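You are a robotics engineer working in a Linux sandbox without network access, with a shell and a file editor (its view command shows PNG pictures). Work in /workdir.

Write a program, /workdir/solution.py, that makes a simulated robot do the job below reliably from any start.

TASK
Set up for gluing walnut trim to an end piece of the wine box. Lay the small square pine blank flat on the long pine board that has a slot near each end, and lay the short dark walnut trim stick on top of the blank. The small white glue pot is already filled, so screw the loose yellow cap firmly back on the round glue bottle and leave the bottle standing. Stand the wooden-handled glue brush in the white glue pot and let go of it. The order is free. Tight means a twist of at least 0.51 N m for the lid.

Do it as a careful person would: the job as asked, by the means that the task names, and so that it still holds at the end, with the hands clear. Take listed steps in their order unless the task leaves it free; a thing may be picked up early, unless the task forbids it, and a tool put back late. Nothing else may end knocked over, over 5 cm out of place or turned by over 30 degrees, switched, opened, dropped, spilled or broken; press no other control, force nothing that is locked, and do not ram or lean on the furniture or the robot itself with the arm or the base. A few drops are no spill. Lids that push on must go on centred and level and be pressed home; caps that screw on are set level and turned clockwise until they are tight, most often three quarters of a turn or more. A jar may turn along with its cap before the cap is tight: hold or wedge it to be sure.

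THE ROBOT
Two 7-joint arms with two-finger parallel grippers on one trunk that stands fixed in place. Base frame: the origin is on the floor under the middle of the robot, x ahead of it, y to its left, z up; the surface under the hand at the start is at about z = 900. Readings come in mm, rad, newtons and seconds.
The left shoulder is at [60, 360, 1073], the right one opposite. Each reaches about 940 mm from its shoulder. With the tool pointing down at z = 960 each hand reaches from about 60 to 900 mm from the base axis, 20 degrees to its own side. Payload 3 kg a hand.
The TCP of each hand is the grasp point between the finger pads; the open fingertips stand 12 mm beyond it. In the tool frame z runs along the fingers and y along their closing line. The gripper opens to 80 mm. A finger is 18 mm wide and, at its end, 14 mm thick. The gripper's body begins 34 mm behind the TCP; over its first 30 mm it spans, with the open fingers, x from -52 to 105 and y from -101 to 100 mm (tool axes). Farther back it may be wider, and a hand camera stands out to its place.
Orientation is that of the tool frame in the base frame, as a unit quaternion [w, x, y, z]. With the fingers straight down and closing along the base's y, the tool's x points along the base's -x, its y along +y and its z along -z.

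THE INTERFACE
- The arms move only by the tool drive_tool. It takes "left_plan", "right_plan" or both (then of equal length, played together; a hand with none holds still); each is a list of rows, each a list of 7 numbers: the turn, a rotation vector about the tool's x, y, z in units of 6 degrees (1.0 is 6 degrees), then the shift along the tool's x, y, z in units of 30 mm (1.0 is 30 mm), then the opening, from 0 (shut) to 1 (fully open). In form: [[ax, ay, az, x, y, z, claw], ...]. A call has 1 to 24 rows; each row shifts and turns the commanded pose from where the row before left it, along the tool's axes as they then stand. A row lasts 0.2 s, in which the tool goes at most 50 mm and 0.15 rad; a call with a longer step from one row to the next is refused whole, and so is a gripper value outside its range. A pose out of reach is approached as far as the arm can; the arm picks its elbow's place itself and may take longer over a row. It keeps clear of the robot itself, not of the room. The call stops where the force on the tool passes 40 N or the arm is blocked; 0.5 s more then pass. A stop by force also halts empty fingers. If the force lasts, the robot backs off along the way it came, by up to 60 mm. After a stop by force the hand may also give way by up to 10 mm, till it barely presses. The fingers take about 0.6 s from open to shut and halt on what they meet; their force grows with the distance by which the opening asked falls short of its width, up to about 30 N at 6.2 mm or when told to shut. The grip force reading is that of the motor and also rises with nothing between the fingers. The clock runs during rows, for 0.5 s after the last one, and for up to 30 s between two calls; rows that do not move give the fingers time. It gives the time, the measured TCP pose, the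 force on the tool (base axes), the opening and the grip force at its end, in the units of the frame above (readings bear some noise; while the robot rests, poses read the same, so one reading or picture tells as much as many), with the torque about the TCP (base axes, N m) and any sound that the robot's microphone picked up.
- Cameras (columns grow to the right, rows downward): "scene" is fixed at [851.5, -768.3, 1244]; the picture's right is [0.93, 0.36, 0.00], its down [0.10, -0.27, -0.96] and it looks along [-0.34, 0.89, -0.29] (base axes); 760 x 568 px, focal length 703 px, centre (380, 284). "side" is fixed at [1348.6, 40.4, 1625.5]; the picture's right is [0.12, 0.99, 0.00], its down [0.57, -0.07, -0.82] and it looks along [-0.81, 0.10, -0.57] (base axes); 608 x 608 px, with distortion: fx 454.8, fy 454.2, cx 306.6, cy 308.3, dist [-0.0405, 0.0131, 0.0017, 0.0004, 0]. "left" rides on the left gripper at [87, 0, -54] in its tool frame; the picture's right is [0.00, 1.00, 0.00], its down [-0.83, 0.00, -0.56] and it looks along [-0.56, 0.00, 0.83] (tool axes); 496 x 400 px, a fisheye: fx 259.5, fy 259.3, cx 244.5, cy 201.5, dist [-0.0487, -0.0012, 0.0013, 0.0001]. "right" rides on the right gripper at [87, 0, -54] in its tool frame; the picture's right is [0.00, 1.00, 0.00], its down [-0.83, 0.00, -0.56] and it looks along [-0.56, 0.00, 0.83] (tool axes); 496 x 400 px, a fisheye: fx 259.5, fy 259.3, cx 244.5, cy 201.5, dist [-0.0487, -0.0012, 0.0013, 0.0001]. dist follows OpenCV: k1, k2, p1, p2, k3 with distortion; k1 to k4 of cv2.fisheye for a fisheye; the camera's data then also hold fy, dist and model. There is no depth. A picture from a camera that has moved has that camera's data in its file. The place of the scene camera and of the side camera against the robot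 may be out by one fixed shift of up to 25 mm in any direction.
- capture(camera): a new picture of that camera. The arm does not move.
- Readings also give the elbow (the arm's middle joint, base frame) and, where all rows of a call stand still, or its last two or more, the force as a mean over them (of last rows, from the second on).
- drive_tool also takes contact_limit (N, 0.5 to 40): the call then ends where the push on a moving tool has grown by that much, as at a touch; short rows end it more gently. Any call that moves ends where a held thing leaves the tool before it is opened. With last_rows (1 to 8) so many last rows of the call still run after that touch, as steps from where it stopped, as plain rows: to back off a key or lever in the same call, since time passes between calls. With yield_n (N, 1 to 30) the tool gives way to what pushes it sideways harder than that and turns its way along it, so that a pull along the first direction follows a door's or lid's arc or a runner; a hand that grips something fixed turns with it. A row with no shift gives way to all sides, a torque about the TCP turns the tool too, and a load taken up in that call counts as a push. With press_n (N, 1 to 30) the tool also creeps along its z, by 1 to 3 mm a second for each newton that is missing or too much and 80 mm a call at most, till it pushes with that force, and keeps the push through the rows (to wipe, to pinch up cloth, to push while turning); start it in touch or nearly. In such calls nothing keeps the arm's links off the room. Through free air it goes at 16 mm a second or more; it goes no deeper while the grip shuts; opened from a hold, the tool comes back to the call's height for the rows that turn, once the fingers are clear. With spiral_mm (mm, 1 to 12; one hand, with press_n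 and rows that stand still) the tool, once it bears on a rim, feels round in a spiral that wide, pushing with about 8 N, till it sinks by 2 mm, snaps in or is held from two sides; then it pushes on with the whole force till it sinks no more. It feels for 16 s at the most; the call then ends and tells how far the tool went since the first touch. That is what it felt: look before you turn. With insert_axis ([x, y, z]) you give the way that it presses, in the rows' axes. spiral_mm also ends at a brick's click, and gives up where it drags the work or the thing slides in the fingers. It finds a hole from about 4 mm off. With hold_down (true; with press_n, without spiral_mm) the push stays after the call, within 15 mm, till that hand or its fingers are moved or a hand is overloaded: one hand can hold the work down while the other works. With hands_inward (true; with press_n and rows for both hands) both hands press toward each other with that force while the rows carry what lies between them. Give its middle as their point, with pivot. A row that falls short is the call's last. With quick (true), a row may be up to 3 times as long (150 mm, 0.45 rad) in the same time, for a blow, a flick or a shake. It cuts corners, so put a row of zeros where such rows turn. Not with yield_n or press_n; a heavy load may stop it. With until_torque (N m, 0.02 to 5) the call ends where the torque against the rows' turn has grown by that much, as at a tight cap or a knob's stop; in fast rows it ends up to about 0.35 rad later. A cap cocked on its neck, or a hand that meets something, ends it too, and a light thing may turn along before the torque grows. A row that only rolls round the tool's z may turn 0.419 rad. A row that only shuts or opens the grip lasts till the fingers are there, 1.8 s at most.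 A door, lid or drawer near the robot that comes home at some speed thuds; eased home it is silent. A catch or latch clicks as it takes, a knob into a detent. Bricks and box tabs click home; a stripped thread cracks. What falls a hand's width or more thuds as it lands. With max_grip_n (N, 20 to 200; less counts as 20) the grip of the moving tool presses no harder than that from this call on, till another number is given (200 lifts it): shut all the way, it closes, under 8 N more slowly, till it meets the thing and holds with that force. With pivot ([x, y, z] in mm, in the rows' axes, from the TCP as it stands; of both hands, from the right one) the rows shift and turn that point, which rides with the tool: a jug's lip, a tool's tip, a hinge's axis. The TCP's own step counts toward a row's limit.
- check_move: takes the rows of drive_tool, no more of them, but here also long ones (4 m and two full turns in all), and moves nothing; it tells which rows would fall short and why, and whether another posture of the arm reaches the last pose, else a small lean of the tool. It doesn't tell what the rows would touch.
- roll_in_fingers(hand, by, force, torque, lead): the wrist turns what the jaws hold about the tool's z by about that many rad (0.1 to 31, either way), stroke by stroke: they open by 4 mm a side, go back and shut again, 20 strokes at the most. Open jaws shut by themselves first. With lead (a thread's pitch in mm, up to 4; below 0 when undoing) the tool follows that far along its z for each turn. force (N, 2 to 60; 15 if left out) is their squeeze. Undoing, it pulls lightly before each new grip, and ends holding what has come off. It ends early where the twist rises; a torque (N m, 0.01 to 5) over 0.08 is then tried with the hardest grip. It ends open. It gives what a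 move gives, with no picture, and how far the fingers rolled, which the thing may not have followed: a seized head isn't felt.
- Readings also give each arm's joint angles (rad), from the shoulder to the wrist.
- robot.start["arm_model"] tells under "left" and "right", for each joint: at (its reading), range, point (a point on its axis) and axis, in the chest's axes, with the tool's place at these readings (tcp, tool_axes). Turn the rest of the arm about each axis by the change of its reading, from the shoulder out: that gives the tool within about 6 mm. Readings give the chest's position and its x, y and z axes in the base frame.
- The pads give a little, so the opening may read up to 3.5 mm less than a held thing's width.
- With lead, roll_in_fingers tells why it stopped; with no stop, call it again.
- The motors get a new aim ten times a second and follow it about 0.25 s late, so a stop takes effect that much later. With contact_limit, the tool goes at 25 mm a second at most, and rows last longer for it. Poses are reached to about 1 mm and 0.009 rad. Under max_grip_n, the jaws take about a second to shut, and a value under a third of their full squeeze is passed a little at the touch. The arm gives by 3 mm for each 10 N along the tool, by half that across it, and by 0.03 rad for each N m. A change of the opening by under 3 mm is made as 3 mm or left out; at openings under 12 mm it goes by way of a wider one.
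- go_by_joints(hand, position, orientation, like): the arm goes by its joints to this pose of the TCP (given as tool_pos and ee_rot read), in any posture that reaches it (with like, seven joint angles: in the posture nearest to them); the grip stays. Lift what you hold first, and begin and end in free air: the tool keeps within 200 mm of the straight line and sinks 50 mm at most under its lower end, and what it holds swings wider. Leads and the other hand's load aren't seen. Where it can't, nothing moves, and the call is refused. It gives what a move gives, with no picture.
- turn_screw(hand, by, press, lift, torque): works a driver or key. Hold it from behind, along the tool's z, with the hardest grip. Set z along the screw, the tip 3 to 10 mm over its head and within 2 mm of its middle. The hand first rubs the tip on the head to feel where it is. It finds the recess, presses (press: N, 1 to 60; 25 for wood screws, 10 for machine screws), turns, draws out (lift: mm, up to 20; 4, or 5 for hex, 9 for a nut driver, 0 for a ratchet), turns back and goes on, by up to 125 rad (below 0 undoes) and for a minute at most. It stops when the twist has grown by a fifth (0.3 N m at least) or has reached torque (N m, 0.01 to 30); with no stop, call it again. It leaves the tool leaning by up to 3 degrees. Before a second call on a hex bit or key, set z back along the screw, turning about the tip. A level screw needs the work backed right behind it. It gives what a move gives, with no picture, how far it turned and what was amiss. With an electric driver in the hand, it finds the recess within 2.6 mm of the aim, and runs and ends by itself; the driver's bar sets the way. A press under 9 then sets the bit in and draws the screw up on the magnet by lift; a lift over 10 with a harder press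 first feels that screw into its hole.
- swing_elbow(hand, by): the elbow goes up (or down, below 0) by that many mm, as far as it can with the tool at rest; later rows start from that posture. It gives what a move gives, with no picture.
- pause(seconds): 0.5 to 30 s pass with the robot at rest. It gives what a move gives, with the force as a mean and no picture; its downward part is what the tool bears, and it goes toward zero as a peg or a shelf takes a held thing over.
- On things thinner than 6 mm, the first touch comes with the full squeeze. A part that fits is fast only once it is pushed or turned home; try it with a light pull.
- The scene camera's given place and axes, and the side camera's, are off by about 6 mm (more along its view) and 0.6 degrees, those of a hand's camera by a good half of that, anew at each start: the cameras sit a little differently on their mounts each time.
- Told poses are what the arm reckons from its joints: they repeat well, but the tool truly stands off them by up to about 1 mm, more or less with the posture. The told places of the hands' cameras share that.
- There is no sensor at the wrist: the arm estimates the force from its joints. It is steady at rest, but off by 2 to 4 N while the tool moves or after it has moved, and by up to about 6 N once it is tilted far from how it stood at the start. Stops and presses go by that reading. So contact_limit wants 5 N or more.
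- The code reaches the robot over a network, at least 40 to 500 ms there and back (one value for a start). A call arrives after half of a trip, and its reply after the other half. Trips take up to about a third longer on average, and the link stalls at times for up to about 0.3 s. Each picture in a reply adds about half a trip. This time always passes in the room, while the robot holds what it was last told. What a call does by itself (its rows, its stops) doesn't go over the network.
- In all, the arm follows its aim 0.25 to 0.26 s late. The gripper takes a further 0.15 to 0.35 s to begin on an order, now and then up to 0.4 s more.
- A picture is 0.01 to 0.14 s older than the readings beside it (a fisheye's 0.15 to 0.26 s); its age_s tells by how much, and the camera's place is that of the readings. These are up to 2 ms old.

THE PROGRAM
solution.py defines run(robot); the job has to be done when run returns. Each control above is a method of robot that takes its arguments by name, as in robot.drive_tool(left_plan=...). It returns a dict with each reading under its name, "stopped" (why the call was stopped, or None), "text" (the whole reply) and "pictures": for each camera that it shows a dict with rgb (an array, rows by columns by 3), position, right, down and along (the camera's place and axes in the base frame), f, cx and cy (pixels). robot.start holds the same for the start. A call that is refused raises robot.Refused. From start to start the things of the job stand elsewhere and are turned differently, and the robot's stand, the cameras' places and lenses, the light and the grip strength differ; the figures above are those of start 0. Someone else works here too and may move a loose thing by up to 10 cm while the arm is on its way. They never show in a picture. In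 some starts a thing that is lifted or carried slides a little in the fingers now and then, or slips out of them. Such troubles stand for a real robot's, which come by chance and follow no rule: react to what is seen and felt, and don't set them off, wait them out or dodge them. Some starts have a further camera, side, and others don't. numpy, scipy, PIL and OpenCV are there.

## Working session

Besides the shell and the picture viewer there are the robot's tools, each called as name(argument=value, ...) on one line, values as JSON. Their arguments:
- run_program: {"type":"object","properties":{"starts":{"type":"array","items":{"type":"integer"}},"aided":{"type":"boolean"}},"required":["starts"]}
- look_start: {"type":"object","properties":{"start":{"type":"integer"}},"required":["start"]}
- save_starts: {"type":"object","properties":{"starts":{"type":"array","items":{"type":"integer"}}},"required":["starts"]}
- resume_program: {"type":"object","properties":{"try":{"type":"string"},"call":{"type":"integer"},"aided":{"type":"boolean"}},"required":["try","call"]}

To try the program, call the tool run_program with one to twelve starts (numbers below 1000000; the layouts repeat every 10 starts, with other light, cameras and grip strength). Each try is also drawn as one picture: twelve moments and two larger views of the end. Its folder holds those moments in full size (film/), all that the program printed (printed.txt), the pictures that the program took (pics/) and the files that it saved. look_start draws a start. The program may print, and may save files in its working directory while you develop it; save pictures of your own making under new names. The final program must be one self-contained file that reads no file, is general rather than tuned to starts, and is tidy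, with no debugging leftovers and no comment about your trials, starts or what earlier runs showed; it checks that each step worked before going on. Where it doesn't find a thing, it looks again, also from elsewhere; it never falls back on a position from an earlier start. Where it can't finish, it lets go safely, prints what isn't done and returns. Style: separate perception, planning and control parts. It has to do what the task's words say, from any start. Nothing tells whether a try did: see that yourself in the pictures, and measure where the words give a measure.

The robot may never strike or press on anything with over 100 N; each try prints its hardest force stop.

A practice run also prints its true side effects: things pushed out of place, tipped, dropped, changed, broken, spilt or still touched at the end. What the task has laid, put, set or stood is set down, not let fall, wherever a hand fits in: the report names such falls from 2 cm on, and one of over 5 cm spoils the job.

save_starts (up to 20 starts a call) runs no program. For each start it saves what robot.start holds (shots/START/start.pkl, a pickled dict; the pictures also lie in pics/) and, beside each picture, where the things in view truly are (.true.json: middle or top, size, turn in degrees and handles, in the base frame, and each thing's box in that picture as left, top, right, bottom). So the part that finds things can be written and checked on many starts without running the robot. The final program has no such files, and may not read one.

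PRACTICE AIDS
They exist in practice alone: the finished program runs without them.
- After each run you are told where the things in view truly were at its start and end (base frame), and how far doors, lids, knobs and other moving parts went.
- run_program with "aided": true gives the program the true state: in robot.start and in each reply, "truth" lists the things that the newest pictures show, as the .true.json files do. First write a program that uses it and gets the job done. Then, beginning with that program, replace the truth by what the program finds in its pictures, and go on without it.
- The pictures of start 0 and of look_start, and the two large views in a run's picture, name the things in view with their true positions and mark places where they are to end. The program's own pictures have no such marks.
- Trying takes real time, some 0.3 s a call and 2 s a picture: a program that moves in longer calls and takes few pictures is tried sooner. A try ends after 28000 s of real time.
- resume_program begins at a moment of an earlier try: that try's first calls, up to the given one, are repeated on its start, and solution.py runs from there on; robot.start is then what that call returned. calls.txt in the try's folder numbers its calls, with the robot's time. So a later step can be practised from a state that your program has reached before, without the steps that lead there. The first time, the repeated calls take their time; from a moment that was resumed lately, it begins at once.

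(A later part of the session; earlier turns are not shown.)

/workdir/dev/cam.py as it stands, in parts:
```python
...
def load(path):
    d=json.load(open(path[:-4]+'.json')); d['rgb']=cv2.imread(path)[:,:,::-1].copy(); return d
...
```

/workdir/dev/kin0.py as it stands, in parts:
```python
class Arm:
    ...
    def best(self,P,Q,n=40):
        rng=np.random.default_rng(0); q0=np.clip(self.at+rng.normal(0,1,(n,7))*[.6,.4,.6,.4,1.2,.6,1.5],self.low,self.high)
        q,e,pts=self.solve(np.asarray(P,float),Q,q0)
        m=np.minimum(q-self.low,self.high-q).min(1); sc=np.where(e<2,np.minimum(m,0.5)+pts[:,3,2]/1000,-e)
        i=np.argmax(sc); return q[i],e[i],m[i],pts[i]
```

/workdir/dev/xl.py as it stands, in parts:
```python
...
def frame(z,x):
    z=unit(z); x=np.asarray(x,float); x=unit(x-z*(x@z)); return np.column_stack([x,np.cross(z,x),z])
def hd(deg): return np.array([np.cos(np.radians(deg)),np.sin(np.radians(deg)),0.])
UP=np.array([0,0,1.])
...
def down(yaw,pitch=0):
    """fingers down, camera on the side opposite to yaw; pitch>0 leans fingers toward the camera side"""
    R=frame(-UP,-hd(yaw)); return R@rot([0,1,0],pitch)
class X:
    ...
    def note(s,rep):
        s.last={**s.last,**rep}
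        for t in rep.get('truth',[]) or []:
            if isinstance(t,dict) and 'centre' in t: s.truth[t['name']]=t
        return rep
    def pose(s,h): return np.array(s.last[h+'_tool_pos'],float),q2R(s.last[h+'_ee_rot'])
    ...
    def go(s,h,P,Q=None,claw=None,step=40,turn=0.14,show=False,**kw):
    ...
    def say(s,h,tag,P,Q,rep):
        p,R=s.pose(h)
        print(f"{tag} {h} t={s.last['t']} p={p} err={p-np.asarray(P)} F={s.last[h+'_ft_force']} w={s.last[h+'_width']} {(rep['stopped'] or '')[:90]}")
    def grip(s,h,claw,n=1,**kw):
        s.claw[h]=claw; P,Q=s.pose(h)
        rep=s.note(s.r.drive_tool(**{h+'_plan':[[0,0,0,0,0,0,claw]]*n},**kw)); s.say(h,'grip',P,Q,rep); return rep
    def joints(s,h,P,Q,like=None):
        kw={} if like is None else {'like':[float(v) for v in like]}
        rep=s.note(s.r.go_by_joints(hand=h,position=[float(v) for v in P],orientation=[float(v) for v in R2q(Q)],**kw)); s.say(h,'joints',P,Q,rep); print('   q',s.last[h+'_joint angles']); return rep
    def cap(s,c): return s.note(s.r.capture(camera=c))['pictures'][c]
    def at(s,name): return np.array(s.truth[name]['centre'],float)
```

```bash
cd /workdir; for r in runs/006*; do cat $r/printed.txt | cut -c1-200 | head -30; echo; done; ls runs/006*/pics | grep scene.png | tr '\n' ' '
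```

```text
go right t=1.8 p=[ 573.5  -82.2 1038.7] err=[-0.5 -0.2 -0.3] F=[-0.9, -0.9, -1.2] w=44.1 
     [([559.0, -42.0, 909.0], -20.0, 0), ([781.0, -35.0, 909.0], 57.0, 0)]
go right t=4.1 p=[574.3 -46.3 980.4] err=[1.2 0.8 0.4] F=[-1.1, -0.8, -0.3] w=44.1 
     [([559.0, -42.0, 909.0], -20.0, 0), ([781.0, -35.0, 909.0], 57.0, 0)]
go right t=6.1 p=[572.7 -47.6 940.1] err=[-0.4 -0.5  0.1] F=[-0.7, 0.4, -0.2] w=44.1 
     [([559.0, -42.0, 909.0], -20.0, 0), ([781.0, -35.0, 909.0], 57.0, 0)]
go right t=8.0 p=[572.8 -47.5 936.5] err=[-0.3 -0.4  0.5] F=[-0.3, 0.4, 0.4] w=44.1 
press right t=9.9 p=[572.8 -47.5 930.3] err=[ 0.   0.  -6.2] F=[-2.1, -1.6, 8.4] w=44.1 
     [([559.0, -42.0, 909.0], -20.0, 0), ([781.0, -35.0, 909.0], 57.0, 0)]
go right t=13.6 p=[503.7 -98.  930.1] err=[ 1.7  2.  -0.2] F=[2.6, 2.9, 6.7] w=43.8 
     [([489.0, -97.0, 909.0], 0.0, 0), ([781.0, -35.0, 909.0], 57.0, 0)]
go right t=15.8 p=[ 500.8 -102.3 1026.6] err=[-1.2 -2.3 -3.7] F=[-0.5, 1.1, -0.5] w=47.7 
     [([489.0, -97.0, 909.0], 0.0, 0), ([781.0, -35.0, 909.0], 57.0, 0)]
1 (array([ 1. ,  0.2,  0.1,  2.8, -2. ,  1.5, -1.7]), np.float64(4.124404147393588e-12), np.float64(0.2374817547380399))
-1 (array([ 0.9,  0.2,  0.2,  2.8, -2. ,  1.5,  1.4]), np.float64(1.2997462687799789e-12), np.float64(0.23721809603213106))
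go right t=19.1 p=[ 423.3  -99.4 1130. ] err=[ 1.3  0.6 -0.3] F=[-0.5, -0.9, 0.6] w=47.7 
joints right t=23.1 p=[ 369.7  -96.7 1058.6] err=[ 0.7  0.3 -0.4] F=[1.1, -1.2, -1.4] w=47.7 
   q [0.876, -0.429, 0.25, 2.929, -1.904, 1.223, 1.021]
go right t=24.9 p=[368.7 -97.  909.3] err=[-0.3  0.   0.3] F=[0.6, -0.6, -1.9] w=47.7 
     [([489.0, -97.0, 909.0], 0.0, 0), ([781.0, -35.0, 909.0], 57.0, 0)]
go right t=30.8 p=[450.6 -97.2 908.5] err=[-1.4 -0.2 -0.5] F=[0.4, -1.1, -2.1] w=47.7 
grip right t=32.9 p=[450.7 -97.1 908.7] err=[0.1 0.1 0.2] F=[0.3, -1.1, -1.7] w=17.7 
     [([489.0, -97.0, 909.0], 0.0, 0), ([781.0, -35.0, 909.0], 57.0, 0)]
go right t=35.4 p=[451.5 -96.9 917.3] err=[-0.5  0.1  0.3] F=[0.2, -1.4, -3.7] w=17.7 
     [([489.0, -97.0, 917.0], 0.0, 0), ([781.0, -35.0, 909.0], 57.0, 0)]
go right t=37.6 p=[457.9 -97.8 947.1] err=[ 0.8 -0.8 -0.3] F=[1.4, -0.5, -3.1] w=17.7 
go right t=39.1 p=[466.7 -96.8 973.8] err=[-0.8  0.2  0. ] F=[0.6, -0.8, -2.6] w=17.7 
go right t=40.5 p=[482.8 -96.7 997.5] err=[0.4 0.3 0.7] F=[0.7, 0.6, -2.7] w=17.7 
     [([510.0, -97.0, 971.0], 0.0, 45), ([781.0, -35.0, 909.0], 57.0, 0)]
go right t=44.5 p=[771.4 -28.6 997.5] err=[0.1 0.1 0.2] F=[0.7, -0.1, -2.1] w=17.7 

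000_scene.png 022_scene.png 027_scene.png 035_scene.png 038_scene.png 041_scene.png 044_scene.png 049_scene.png 052_scene.png 055_scene.png 058_scene.png 061_scene.png 064_scene.png 
```

```bash
cd /workdir; python3 - <<'E'
import cv2,numpy as np
r='runs/006_start0/pics/'
a=[cv2.imread(r+f'{n:03d}_scene.png')[130:500,180:700] for n in (27,41,49,52)]
b=[cv2.resize(cv2.imread(r+f'{n:03d}_right.png'),(520,420)) for n in (26,40,48,63)]
cv2.imwrite('/tmp/a.png',cv2.resize(np.vstack([np.hstack(a),np.hstack(b)]),None,fx=.85,fy=.85,interpolation=cv2.INTER_AREA))
E
```

```text
(no output)
```

View /tmp/a.png

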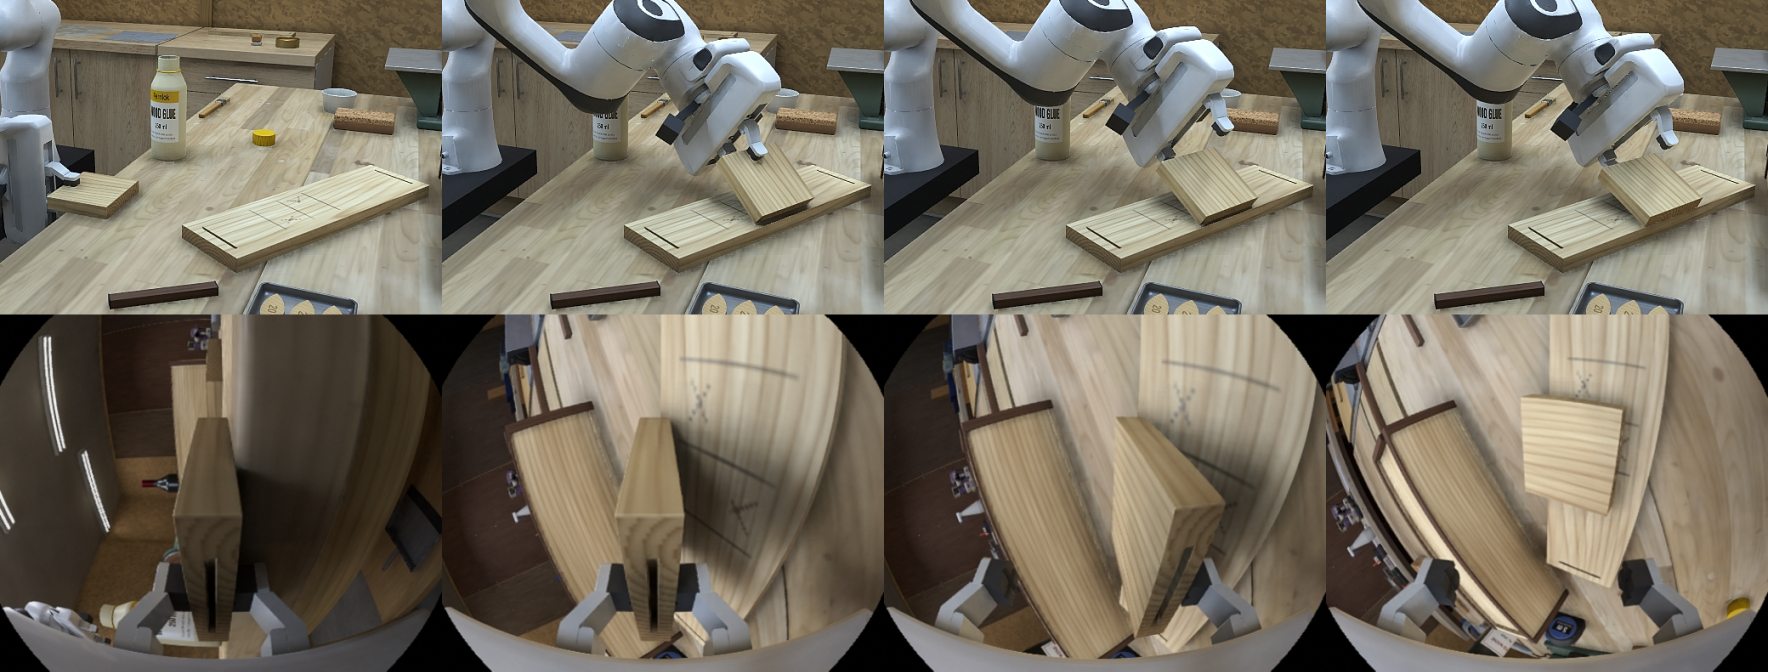

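```bash
cd /workdir/dev && cat > e5.py <<'E'
def run(robot):
    x=X(robot); A=Arm(robot.start['arm_model']['right'],np.array(robot.start['chest position']))
    OFF=0 if robot.start['left_tool_pos'][1]>350 else 4
    def tr():
        x.cap('left'); print('    ',[(x.truth[n]['centre'],x.truth[n]['yaw'],x.truth[n]['tilt']) for n in('lid','round glue bottle')])
    def mz(n=4):
        m=[x.note(robot.pause(seconds=0.5)) for i in range(n)]
        print('     Mz',[r['left_moment'][2] for r in m],[r['right_moment'][2] for r in m],m[-1]['left_mean force'],m[-1]['right_mean force'],'q7',m[-1]['left_joint angles'][6])
    bot=x.at('round glue bottle')
    H=frame(hd(45),UP); g=np.array([bot[0],bot[1],975])-hd(45)*2
    q=A.best(g,H)[0]
    x.joints('right',g-hd(45)*110+[0,0,120],H,like=q)
    x.go('right',g-hd(45)*80,H); x.cap('right'); bot=x.at('round glue bottle'); g=np.array([bot[0],bot[1],975])-hd(45)*2
    x.go('right',g,H,step=8); x.grip('right',0); x.cap('right'); print(x.last['right_grasp_force'])
    lid=x.at('lid'); R=down(0)
    x.go('left',[lid[0],lid[1],960],R,claw=0.8); tr(); lid=x.at('lid')
    x.go('left',[lid[0],lid[1],917],R)
    x.grip('left',0); tr(); print(x.last['left_grasp_force']); bot=x.at('round glue bottle')
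    x.go('left',[lid[0],lid[1],1110],R)
    R=down(100)
    x.go('left',[bot[0]+OFF,bot[1],1100],R); tr(); mz()
    rep=x.go('left',[bot[0]+OFF,bot[1],1071],R,step=2,contact_limit=10); tr(); x.cap('right'); x.cap('scene')
    for k in range(16):
        P,Q=x.pose('left')
        rep=x.note(robot.drive_tool(left_plan=[[0,0,1.5 if k<5 else 0.5,0,0,0,0]]*4,press_n=8)); x.say('left','turn',P,Q,rep); tr()
        if k>=4: mz()
        if 'sound' in rep['text'] or 'crack' in rep['text']: print(rep['text'][-300:])
        if rep['stopped']: break
    x.grip('left',0.8); P,Q=x.pose('left'); x.go('left',P+[0,0,50],Q); tr(); x.cap('scene')
E
cat xl.py kin0.py e5.py > ../solution.py
```

```text
(no output)
```

run_program(starts=[0,10], aided=true)

```text
start 0: the program crashed; ended at 1 s after 1 calls; force stops 0; side effects: none; picture: runs/007_start0/film.png
truly, at the start (base frame, mm): square pine blank middle [559.0, -42.0, 909.0], turned -20.0 degrees; pine board face top [781.0, -35.0, 918.0], turned 57.0 degrees; short walnut trim middle [670.0, -288.0, 905.0], turned 34.0 degrees; round glue bottle middle [518.0, 108.0, 984.0], turned -6.0 degrees; glue brush middle [499.0, 424.0, 905.0], turned 88.0 degrees; glue pot top [748.0, 516.0, 904.0], turned 82.0 degrees; black stand middle [3120.0, -1841.0, 457.0], turned -90.0 degrees; lid middle [650.0, 238.0, 910.0], turned -90.0 degrees; glue pot middle [748.0, 516.0, 920.0], turned 82.0 degrees; sanding block middle [810.0, 403.0, 915.0], turned 0.0 degrees; beech joining wafer middle [777.0, -276.0, 906.0], turned -87.0 degrees; slotted pine board middle [781.0, -35.0, 909.0], turned 57.0 degrees; beech joining wafer middle [805.0, -276.0, 906.0], turned -92.0 degrees; beech joining wafer middle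 [777.0, -338.0, 906.0], turned -94.0 degrees; shallow steel tray middle [805.0, -307.0, 907.0], turned -90.0 degrees; beech joining wafer middle [833.0, -276.0, 906.0], turned -86.0 degrees
truly, at the end (base frame, mm): square pine blank middle [559.0, -42.0, 909.0], turned -20.0 degrees; pine board face top [781.0, -35.0, 918.0], turned 57.0 degrees; short walnut trim middle [670.0, -288.0, 905.0], turned 34.0 degrees; round glue bottle middle [518.0, 108.0, 984.0], turned -6.0 degrees; glue brush middle [499.0, 424.0, 905.0], turned 88.0 degrees; glue pot top [748.0, 516.0, 904.0], turned 82.0 degrees; black stand middle [3120.0, -1841.0, 457.0], turned -90.0 degrees; lid middle [650.0, 238.0, 910.0], turned -90.0 degrees; glue pot middle [748.0, 516.0, 920.0], turned 82.0 degrees; sanding block middle [810.0, 403.0, 915.0], turned 0.0 degrees; beech joining wafer middle [777.0, -276.0, 906.0], turned -87.0 degrees; slotted pine board middle [781.0, -35.0, 909.0], turned 57.0 degrees; beech joining wafer middle [805.0, -276.0, 906.0], turned -92.0 degrees; beech joining wafer middle [777.0, -338.0, 906.0], turned -94.0 degrees; shallow steel tray middle [805.0, -307.0, 907.0], turned -90.0 degrees; beech joining wafer middle [833.0, -276.0, 906.0], turned -86.0 degrees
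Traceback (most recent call last):
  File "solution.py", line 100, in run
    x.joints('right',g-hd(45)*110+[0,0,120],H,like=q)
    ~~~~~~~~^^^^^^^^^^^^^^^^^^^^^^^^^^^^^^^^^^^^^^^^^
  File "solution.py", line 55, in joints
    rep=s.note(s.r.go_by_joints(hand=h,position=[float(v) for v in P],orientation=[float(v) for v in R2q(Q)],**kw)); s.say(h,'joints',P,Q,rep); print('   q',s.last[h+'_joint angles']); return rep
               ~~~~~~~~~~~~~~~~^^^^^^^^^^^^^^^^^^^^^^^^^^^^^^^^^^^^^^^^^^^^^^^^^^^^^^^^^^^^^^^^^^^^^^^^^^^^^^^^^^^
Refused: it found no way there; nothing moved

start 10: the program crashed; ended at 0 s after 1 calls; force stops 0; side effects: none; picture: runs/007_start10/film.png
truly, at the start (base frame, mm): square pine blank middle [559.0, -42.0, 909.0], turned -20.0 degrees; pine board face top [781.0, -35.0, 918.0], turned 57.0 degrees; short walnut trim middle [670.0, -288.0, 905.0], turned 34.0 degrees; round glue bottle middle [518.0, 108.0, 984.0], turned -6.0 degrees; glue brush middle [499.0, 424.0, 905.0], turned 88.0 degrees; glue pot top [748.0, 516.0, 904.0], turned 82.0 degrees; black stand middle [3120.0, -1841.0, 457.0], turned -90.0 degrees; lid middle [650.0, 238.0, 910.0], turned -90.0 degrees; sanding block middle [810.0, 403.0, 915.0], turned 0.0 degrees; glue pot middle [748.0, 516.0, 920.0], turned 82.0 degrees
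truly, at the end (base frame, mm): square pine blank middle [559.0, -42.0, 909.0], turned -20.0 degrees; pine board face top [781.0, -35.0, 918.0], turned 57.0 degrees; short walnut trim middle [670.0, -288.0, 905.0], turned 34.0 degrees; round glue bottle middle [518.0, 108.0, 984.0], turned -6.0 degrees; glue brush middle [499.0, 424.0, 905.0], turned 88.0 degrees; glue pot top [748.0, 516.0, 904.0], turned 82.0 degrees; black stand middle [3120.0, -1841.0, 457.0], turned -90.0 degrees; lid middle [650.0, 238.0, 910.0], turned -90.0 degrees; sanding block middle [810.0, 403.0, 915.0], turned 0.0 degrees; glue pot middle [748.0, 516.0, 920.0], turned 82.0 degrees
Traceback (most recent call last):
  File "solution.py", line 100, in run
    x.joints('right',g-hd(45)*110+[0,0,120],H,like=q)
    ~~~~~~~~^^^^^^^^^^^^^^^^^^^^^^^^^^^^^^^^^^^^^^^^^
  File "solution.py", line 55, in joints
    rep=s.note(s.r.go_by_joints(hand=h,position=[float(v) for v in P],orientation=[float(v) for v in R2q(Q)],**kw)); s.say(h,'joints',P,Q,rep); print('   q',s.last[h+'_joint angles']); return rep
               ~~~~~~~~~~~~~~~~^^^^^^^^^^^^^^^^^^^^^^^^^^^^^^^^^^^^^^^^^^^^^^^^^^^^^^^^^^^^^^^^^^^^^^^^^^^^^^^^^^^
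Refused: it found no way there; nothing moved
```

```bash
cd /workdir; for r in runs/007*; do cat $r/printed.txt | cut -c1-200 | head -38; echo; done
```

```text
Traceback (most recent call last):
  File "solution.py", line 100, in run
    x.joints('right',g-hd(45)*110+[0,0,120],H,like=q)
    ~~~~~~~~^^^^^^^^^^^^^^^^^^^^^^^^^^^^^^^^^^^^^^^^^
  File "solution.py", line 55, in joints
    rep=s.note(s.r.go_by_joints(hand=h,position=[float(v) for v in P],orientation=[float(v) for v in R2q(Q)],**kw)); s.say(h,'joints',P,Q,rep); print('   q',s.last[h+'_joint angles']); return rep
               ~~~~~~~~~~~~~~~~^^^^^^^^^^^^^^^^^^^^^^^^^^^^^^^^^^^^^^^^^^^^^^^^^^^^^^^^^^^^^^^^^^^^^^^^^^^^^^^^^^^
Refused: it found no way there; nothing moved

Traceback (most recent call last):
  File "solution.py", line 100, in run
    x.joints('right',g-hd(45)*110+[0,0,120],H,like=q)
    ~~~~~~~~^^^^^^^^^^^^^^^^^^^^^^^^^^^^^^^^^^^^^^^^^
  File "solution.py", line 55, in joints
    rep=s.note(s.r.go_by_joints(hand=h,position=[float(v) for v in P],orientation=[float(v) for v in R2q(Q)],**kw)); s.say(h,'joints',P,Q,rep); print('   q',s.last[h+'_joint angles']); return rep
               ~~~~~~~~~~~~~~~~^^^^^^^^^^^^^^^^^^^^^^^^^^^^^^^^^^^^^^^^^^^^^^^^^^^^^^^^^^^^^^^^^^^^^^^^^^^^^^^^^^^
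Refused: it found no way there; nothing moved
```

```bash
cd /workdir/dev && cat > k1.py <<'E'
exec(open('xl.py').read()); exec(open('kin0.py').read())
np.set_printoptions(precision=2)
st=pickle.load(open('../shots/0/start.pkl','rb'))
for h in('right','left'):
  A=Arm(st['arm_model'][h],np.array(st['chest position'])); print(h,A.at)
  for head in ((0,30,45,60,90) if h=='right' else (0,-30,-60,-90)):
    for up,z,pit in ((1,975,0),(-1,1005,15)):
        R=frame(hd(head)*np.cos(np.radians(pit))-UP*np.sin(np.radians(pit)),UP*up)
        for back,dz in((0,0),(110,120)):
            g=np.array([518,108,z+dz])-hd(head)*back
            q,e,m,pts=A.best(g,R,100)
            print(head,up,back,q,round(e),round(m,2),'elbow',pts[3].round(),'wrist',pts[5].round())
E
python3 k1.py
```

```text
right [ 0.28 -0.05  0.09  1.75  0.01  1.45  0.37]
0 1 0 [ 1.    0.44  0.04  2.11 -2.04  1.29 -0.53] 0 0.83 elbow [ 170. -182. 1324.] wrist [ 311.   64. 1051.]
0 1 110 [ 1.08  0.08  0.16  2.3  -1.82  1.36 -0.74] 0 0.74 elbow [  99. -259. 1381.] wrist [ 201.   49. 1160.]
0 -1 0 [-0.92 -1.44  1.77  2.19  0.66  0.05  0.93] 0 0.28 elbow [ -66.  -59. 1097.] wrist [ 304.   37. 1008.]
0 -1 110 [-0.54 -1.31  1.48  2.37  0.33  0.27  1.04] 0 0.42 elbow [-159. -134. 1161.] wrist [ 197.   32. 1135.]
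30 1 0 [ 1.33  0.37 -0.45  2.25 -2.69  1.   -0.09] 0 0.17 elbow [ 138. -190. 1341.] wrist [ 343.   -2. 1063.]
30 1 110 [ 0.4  -0.22  0.55  2.56 -2.57  0.84 -0.28] 0 0.29 elbow [  43. -320. 1397.] wrist [ 256.  -72. 1180.]
30 -1 0 [ 1.26  0.25 -0.43  2.15 -2.62  0.57 -3.4 ] 0 0.24 elbow [ 140. -226. 1360.] wrist [ 375.   -1. 1141.]
30 -1 110 [-0.53 -1.27  1.44  2.4   2.42  0.33 -1.2 ] 0 0.44 elbow [-157. -138. 1175.] wrist [ 201.   20. 1148.]
45 1 0 [-1.04 -1.05  1.87  2.25 -2.81  0.91  0.87] 48 0.05 elbow [ -17.  -73. 1208.] wrist [ 324.    9. 1031.]
45 1 110 [ 2.64  0.91 -1.78  2.6   2.81  0.81  0.91] 110 0.05 elbow [-110. -174. 1281.] wrist [ 245.  -71. 1148.]
45 -1 0 [-0.62  1.37  1.47  2.22 -2.81  0.78  1.59] 21 0.05 elbow [ 361. -474. 1128.] wrist [ 439.  -95. 1060.]
45 -1 110 [-0.48 -0.96  1.28  2.5   2.56  0.59 -1.77] 0 0.31 elbow [-121. -177. 1274.] wrist [ 241.  -47. 1195.]
60 1 0 [-0.25  0.59  0.98  2.22  2.66  0.87 -0.19] 0 0.2 elbow [ 285. -347. 1310.] wrist [ 429.  -80. 1061.]
60 1 110 [ 0.97 -0.2  -0.32  2.57  2.62  0.85  0.3 ] 0 0.25 elbow [  89. -364. 1399.] wrist [ 337. -154. 1179.]
60 -1 0 [ 1.3   0.26 -0.55  2.18  2.63  0.66 -2.66] 0 0.23 elbow [ 142. -227. 1360.] wrist [ 393.  -27. 1134.]
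60 -1 110 [ 0.23 -0.3   0.48  2.47  2.35  0.54 -2.38] 0 0.52 elbow [  28. -329. 1397.] wrist [ 319. -116. 1240.]
90 1 0 [0.56 0.44 0.   2.12 2.05 1.27 0.51] 0 0.81 elbow [ 236. -249. 1325.] wrist [ 475.  -99. 1052.]
90 1 110 [ 0.43  0.07 -0.07  2.32  1.84  1.33  0.73] 0 0.72 elbow [ 156. -322. 1383.] wrist [ 460. -209. 1161.]
90 -1 0 [ 0.64  0.3  -0.03  2.11  1.87  0.97 -2.41] 0 0.93 elbow [ 199. -259. 1351.] wrist [ 459.  -75. 1122.]
90 -1 110 [ 0.41 -0.05  0.01  2.27  1.61  1.08 -2.17] 0 0.77 elbow [ 120. -333. 1393.] wrist [ 445. -189. 1227.]
left [-0.08 -0.19  0.05  1.92  0.01  1.41 -0.03]
0 1 0 [ 0.89  0.1  -0.16  2.64 -2.36  1.26 -0.27] 0 0.4 elbow [ 140.  281. 1380.] wrist [ 311.  132. 1060.]
0 1 110 [ 0.36 -0.58  0.57  2.86 -1.98  0.9  -0.53] 0 0.17 elbow [ -63.  359. 1376.] wrist [ 201.  152. 1171.]
0 -1 0 [-0.89 -0.81  1.5   2.46 -2.4   0.27 -2.92] 0 0.47 elbow [ -18.  134. 1295.] wrist [ 340.   89. 1142.]
0 -1 110 [-0.47 -1.17  1.04  2.54 -2.4  -0.21 -2.96] 0 0.37 elbow [-153.  172. 1234.] wrist [ 230.   92. 1262.]
-30 1 0 [-1.18  1.02  1.4   2.68  2.81  1.01 -0.89] 19 0.05 elbow [ 241.  585. 1225.] wrist [ 373.  271. 1030.]
-30 1 110 [ 2.81  1.17 -2.    2.99  2.81  0.79  1.09] 80 0.05 elbow [-178.  198. 1227.] wrist [ 205.  195. 1139.]
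-30 -1 0 [ 1.85 -1.42 -1.63  2.65 -2.81  0.82  1.54] 38 0.05 elbow [ 227.  638. 1115.] wrist [ 388.  284. 1056.]
-30 -1 110 [-0.21 -1.04  0.88  2.88  2.46  0.5  -1.83] 0 0.16 elbow [-168.  247. 1278.] wrist [ 212.  186. 1200.]
-60 1 0 [-0.88  0.26  1.12  2.61  2.23  1.13  0.18] 0 0.43 elbow [ 190.  401. 1370.] wrist [ 401.  279. 1062.]
-60 1 110 [ 0.54 -0.52 -0.5   2.85  1.92  1.    0.58] 0 0.19 elbow [  -0.  442. 1384.] wrist [ 318.  358. 1169.]
-60 -1 0 [-1.41  0.34  1.77  2.55  2.16  0.62 -2.82] 0 0.49 elbow [ 154.  436. 1377.] wrist [ 405.  249. 1139.]
-60 -1 110 [ 0.34 -0.62 -0.18  2.79  1.69  0.78 -2.17] 0 0.25 elbow [ -46.  413. 1377.] wrist [ 307.  329. 1227.]
-90 1 0 [ 0.11  0.28 -0.01  2.37  1.67  1.52  0.48] 0 0.66 elbow [ 226.  342. 1354.] wrist [ 477.  315. 1053.]
-90 1 110 [-0.65  0.01  0.49  2.4   1.45  1.68  0.73] 0 0.64 elbow [ 143.  375. 1389.] wrist [ 459.  425. 1160.]
-90 -1 0 [ 0.12  0.09  0.05  2.4   1.54  1.26 -2.46] 0 0.64 elbow [ 169.  342. 1380.] wrist [ 463.  290. 1125.]
-90 -1 110 [-0.1  -0.15 -0.01  2.37  1.29  1.5  -2.23] 0 0.67 elbow [  95.  364. 1398.] wrist [ 448.  404. 1230.]
```

```bash
cd /workdir/dev && sed -i 's/hd(45)/hd(5)/g' e5.py && cat xl.py kin0.py e5.py > ../solution.py
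```

```text
(no output)
```

run_program(starts=[0,10], aided=true)

```text
start 0: the program ran to its end; ended at 158 s after 106 calls; force stops 0; side effects: glue bottle is still touched; picture: runs/008_start0/film.png
truly, at the start (base frame, mm): square pine blank middle [559.0, -42.0, 909.0], turned -20.0 degrees; pine board face top [781.0, -35.0, 918.0], turned 57.0 degrees; short walnut trim middle [670.0, -288.0, 905.0], turned 34.0 degrees; round glue bottle middle [518.0, 108.0, 984.0], turned -6.0 degrees; glue brush middle [499.0, 424.0, 905.0], turned 88.0 degrees; glue pot top [748.0, 516.0, 904.0], turned 82.0 degrees; black stand middle [3120.0, -1841.0, 457.0], turned -90.0 degrees; lid middle [650.0, 238.0, 910.0], turned -90.0 degrees; glue pot middle [748.0, 516.0, 920.0], turned 82.0 degrees; sanding block middle [810.0, 403.0, 915.0], turned 0.0 degrees; beech joining wafer middle [777.0, -276.0, 906.0], turned -87.0 degrees; slotted pine board middle [781.0, -35.0, 909.0], turned 57.0 degrees; beech joining wafer middle [805.0, -276.0, 906.0], turned -92.0 degrees; beech joining wafer middle [777.0, -338.0, 906.0], turned -94.0 degrees; shallow steel tray middle [805.0, -307.0, 907.0], turned -90.0 degrees; beech joining wafer middle [833.0, -276.0, 906.0], turned -86.0 degrees
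truly, at the end (base frame, mm): square pine blank middle [559.0, -42.0, 909.0], turned -20.0 degrees; pine board face top [781.0, -35.0, 918.0], turned 57.0 degrees; short walnut trim middle [670.0, -288.0, 905.0], turned 34.0 degrees; round glue bottle middle [519.0, 107.0, 984.0], turned -10.0 degrees; glue brush middle [499.0, 424.0, 905.0], turned 88.0 degrees; glue pot top [748.0, 516.0, 904.0], turned 82.0 degrees; black stand middle [3120.0, -1841.0, 457.0], turned -90.0 degrees; lid middle [519.0, 107.0, 1062.0], turned 96.0 degrees; slotted pine board middle [781.0, -35.0, 909.0], turned 57.0 degrees; sanding block middle [810.0, 403.0, 915.0], turned 0.0 degrees
truly, parts that move: sliding box lid slides from 0 (shut) to 330 (open) mm: 0 at the start, 0 to 0 on the way, 0 at the end; sanding disc turns from 0 (shut) to 360 (open) degrees: 0 at the start, 0 to 0 on the way, 0 at the end; sander switch turns from -22 (shut) to 22 (open) degrees: -22 at the start, -22 to -22 on the way, -22 at the end
68, -1.66] q7 -1.67
turn left t=85.7 p=[ 518.2  107.3 1069. ] err=[-0.5  0.   0. ] F=[0.8, 1.0, 7.0] w=39.0 
     [([518.0, 107.0, 1062.0], 143.0, 0), ([518.0, 107.0, 984.0], -8.0, 0)]
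     Mz [0.04, 0.02, -0.01, 0.02] [-0.02, 0.21, 0.27, 0.21] [-0.04, 0.49, 8.02] [0.5, -2.49, -1.61] q7 -1.869
turn left t=94.3 p=[ 518.7  107.2 1068.8] err=[ 0.4 -0.2 -0.2] F=[-1.4, 1.2, 8.6] w=39.0 
     [([518.0, 107.0, 1062.0], 130.0, 0), ([518.0, 107.0, 984.0], -8.0, 0)]
     Mz [0.03, -0.05, 0.08, 0.02] [0.13, 0.03, 0.09, 0.02] [0.49, 0.4, 8.53] [-0.09, -0.75, -0.6] q7 -2.077
turn left t=103.1 p=[ 518.4  107.6 1068.8] err=[0.  0.2 0. ] F=[-0.3, -1.4, 9.0] w=39.0 
     [([518.0, 107.0, 1062.0], 119.0, 0), ([518.0, 107.0, 984.0], -9.0, 0)]
     Mz [0.24, 0.23, 0.23, 0.24] [-0.08, -0.08, -0.07, -0.08] [-0.11, -1.29, 9.02] [-1.38, -0.34, -1.44] q7 -2.274
turn left t=111.7 p=[ 518.4  107.4 1068.7] err=[ 0.1 -0.3 -0.1] F=[1.1, -1.6, 6.6] w=39.0 
     [([518.0, 107.0, 1062.0], 108.0, 0), ([518.0, 107.0, 984.0], -10.0, 0)]
     Mz [0.7, 0.7, 0.7, 0.68] [-0.44, -0.43, -0.41, -0.41] [1.1, -1.61, 6.27] [-2.14, -1.02, -1.26] q7 -2.464
turn left t=120.2 p=[ 518.7  107.5 1068.3] err=[ 0.2  0.1 -0.4] F=[2.7, -2.9, 7.4] w=38.7 
     [([518.0, 108.0, 1062.0], 105.0, 0), ([518.0, 107.0, 984.0], -11.0, 0)]
     Mz [0.65, 0.64, 0.64, 0.63] [-0.35, -0.32, -0.33, -0.31] [2.32, -2.54, 7.8] [-1.83, -0.15, -1.58] q7 -2.669
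turn left t=128.7 p=[ 518.5  107.1 1067.8] err=[-0.2 -0.1 -0.2] F=[1.0, -3.4, 7.5] w=38.4 
     [([518.0, 108.0, 1062.0], 97.0, 0), ([518.0, 107.0, 984.0], -11.0, 0)]
     Mz [0.9, 0.89, 0.88, 0.87] [-0.67, -0.65, -0.67, -0.65] [1.41, -3.22, 7.62] [-2.59, 0.05, -1.83] q7 -2.869
turn left t=137.3 p=[ 518.1  107.2 1067. ] err=[-0.5  0.1 -0.8] F=[1.6, -1.6, 6.7] w=39.0 
     [([518.0, 107.0, 1061.0], 94.0, 0), ([518.0, 107.0, 984.0], -11.0, 0)]
     Mz [0.75, 0.74, 0.74, 0.75] [-0.6, -0.6, -0.6, -0.58] [0.88, -1.04, 7.61] [-1.72, -0.97, -1.95] q7 -3.079
turn left t=146.1 p=[ 518.1  107.4 1066.4] err=[ 0.   0.1 -0.6] F=[-1.0, -1.2, 6.1] w=38.7 
     [([519.0, 107.0, 1061.0], 95.0, 0), ([519.0, 107.0, 984.0], -11.0, 0)]
     Mz [0.64, 0.63, 0.62, 0.61] [-0.42, -0.42, -0.41, -0.39] [-1.66, -0.74, 6.93] [-0.5, -1.49, -1.84] q7 -3.281
grip left t=154.8 p=[ 518.4  107.5 1066.4] err=[0.  0.2 0. ] F=[-0.7, -1.0, -1.4] w=63.6 
go left t=156.1 p=[ 518.  108. 1113.] err=[-0.4  0.5 -3.4] F=[-0.7, 1.1, -2.1] w=63.6 
     [([519.0, 107.0, 1062.0], 96.0, 0), ([519.0, 107.0, 984.0], -10.0, 0)]

start 10: the program ran to its end; ended at 112 s after 106 calls; force stops 0; side effects: glue bottle is still touched; picture: runs/008_start10/film.png
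truly, at the start (base frame, mm): square pine blank middle [559.0, -42.0, 909.0], turned -20.0 degrees; pine board face top [781.0, -35.0, 918.0], turned 57.0 degrees; short walnut trim middle [670.0, -288.0, 905.0], turned 34.0 degrees; round glue bottle middle [518.0, 108.0, 984.0], turned -6.0 degrees; glue brush middle [499.0, 424.0, 905.0], turned 88.0 degrees; glue pot top [748.0, 516.0, 904.0], turned 82.0 degrees; black stand middle [3120.0, -1841.0, 457.0], turned -90.0 degrees; lid middle [650.0, 238.0, 910.0], turned -90.0 degrees; sanding block middle [810.0, 403.0, 915.0], turned 0.0 degrees; glue pot middle [748.0, 516.0, 920.0], turned 82.0 degrees
truly, at the end (base frame, mm): square pine blank middle [559.0, -42.0, 909.0], turned -20.0 degrees; pine board face top [781.0, -35.0, 918.0], turned 57.0 degrees; short walnut trim middle [670.0, -288.0, 905.0], turned 34.0 degrees; round glue bottle middle [518.0, 107.0, 984.0], turned -6.0 degrees; glue brush middle [499.0, 424.0, 905.0], turned 88.0 degrees; glue pot top [748.0, 516.0, 904.0], turned 82.0 degrees; black stand middle [3120.0, -1841.0, 457.0], turned -90.0 degrees; lid middle [527.0, 101.0, 1071.0], turned 58.0 degrees; slotted pine board middle [781.0, -35.0, 909.0], turned 57.0 degrees; sanding block middle [810.0, 403.0, 915.0], turned 0.0 degrees
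truly, parts that move: sliding box lid slides from 0 (shut) to 330 (open) mm: 0 at the start, 0 to 0 on the way, 0 at the end; sanding disc turns from 0 (shut) to 360 (open) degrees: 0 at the start, 0 to 0 on the way, 0 at the end; sander switch turns from -22 (shut) to 22 (open) degrees: -22 at the start, -22 to -22 on the way, -22 at the end
urn left t=62.1 p=[ 521.8  104.8 1084.7] err=[-0.1 -0.4  0. ] F=[0.6, -1.3, 7.3] w=38.8 
     [([522.0, 105.0, 1078.0], 142.0, 0), ([518.0, 107.0, 984.0], -6.0, 0)]
     Mz [-0.12, -0.12, -0.12, -0.12] [-0.15, -0.14, -0.14, -0.15] [-0.51, -1.06, 7.68] [1.29, 1.06, -1.45] q7 -1.874
turn left t=68.2 p=[ 521.9  104.7 1084.7] err=[-0.1 -0.3  0. ] F=[0.9, -2.4, 8.0] w=38.8 
     [([522.0, 105.0, 1078.0], 130.0, 0), ([518.0, 107.0, 984.0], -6.0, 0)]
     Mz [0.0, -0.01, -0.02, -0.02] [-0.15, -0.17, -0.16, -0.15] [1.34, -1.95, 7.76] [1.32, 1.35, -1.28] q7 -2.079
turn left t=74.3 p=[ 522.3  104.6 1084.5] err=[ 0.3 -0.3 -0.2] F=[0.7, -1.1, 7.3] w=38.8 
     [([522.0, 105.0, 1078.0], 118.0, 0), ([518.0, 107.0, 984.0], -6.0, 0)]
     Mz [-0.03, -0.03, -0.04, -0.03] [-0.12, -0.11, -0.1, -0.11] [0.91, -0.84, 7.02] [1.34, 1.25, -1.36] q7 -2.279
turn left t=80.3 p=[ 522.2  104.5 1084.5] err=[-0.2 -0.3  0. ] F=[-1.3, -2.3, 7.0] w=38.8 
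     [([522.0, 105.0, 1078.0], 106.0, 0), ([518.0, 107.0, 984.0], -6.0, 0)]
     Mz [0.01, 0.02, 0.02, 0.02] [-0.11, -0.11, -0.1, -0.12] [-0.82, -1.87, 6.74] [1.2, 1.56, -1.39] q7 -2.478
turn left t=86.4 p=[ 522.3  104.5 1084.4] err=[-0.1 -0.2 -0.1] F=[-0.2, -2.4, 6.7] w=38.8 
     [([522.0, 105.0, 1078.0], 94.0, 0), ([518.0, 107.0, 984.0], -6.0, 0)]
     Mz [0.04, 0.04, 0.03, 0.03] [-0.14, -0.14, -0.11, -0.11] [-0.23, -2.08, 6.69] [1.1, 1.09, -1.38] q7 -2.684
turn left t=92.5 p=[ 522.2  104.4 1084.4] err=[-0.2 -0.3  0. ] F=[-0.8, -2.1, 7.3] w=38.8 
     [([522.0, 105.0, 1078.0], 82.0, 0), ([518.0, 107.0, 984.0], -6.0, 0)]
     Mz [0.01, -0.01, -0.01, -0.02] [-0.15, -0.16, -0.13, -0.14] [-1.09, -1.72, 7.02] [0.96, 1.82, -1.26] q7 -2.892
turn left t=98.5 p=[ 522.   104.8 1084.5] err=[-0.2  0.3  0.1] F=[0.2, -0.5, 6.5] w=38.8 
     [([522.0, 105.0, 1078.0], 70.0, 0), ([518.0, 107.0, 984.0], -6.0, 0)]
     Mz [0.05, 0.04, 0.04, 0.04] [-0.16, -0.14, -0.12, -0.12] [-0.41, 0.29, 6.76] [0.72, 1.18, -1.62] q7 -3.107
turn left t=104.6 p=[ 522.   104.5 1084.4] err=[-0.2 -0.2  0. ] F=[-1.2, -2.5, 8.2] w=38.8 
     [([522.0, 105.0, 1078.0], 58.0, 0), ([518.0, 107.0, 984.0], -6.0, 0)]
     Mz [-0.01, -0.01, -0.01, -0.01] [-0.11, -0.12, -0.1, -0.12] [-1.68, -1.99, 8.07] [0.69, 1.49, -1.73] q7 -3.313
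grip left t=110.9 p=[ 521.8  104.5 1084.5] err=[-0.1 -0.1  0.1] F=[-1.8, -0.3, 1.0] w=64.0 
go left t=111.9 p=[ 521.7  105.9 1132. ] err=[-0.1  1.4 -2.5] F=[-0.1, -1.2, -0.7] w=64.0 
     [([527.0, 101.0, 1071.0], 58.0, 41), ([518.0, 107.0, 984.0], -6.0, 0)]
```

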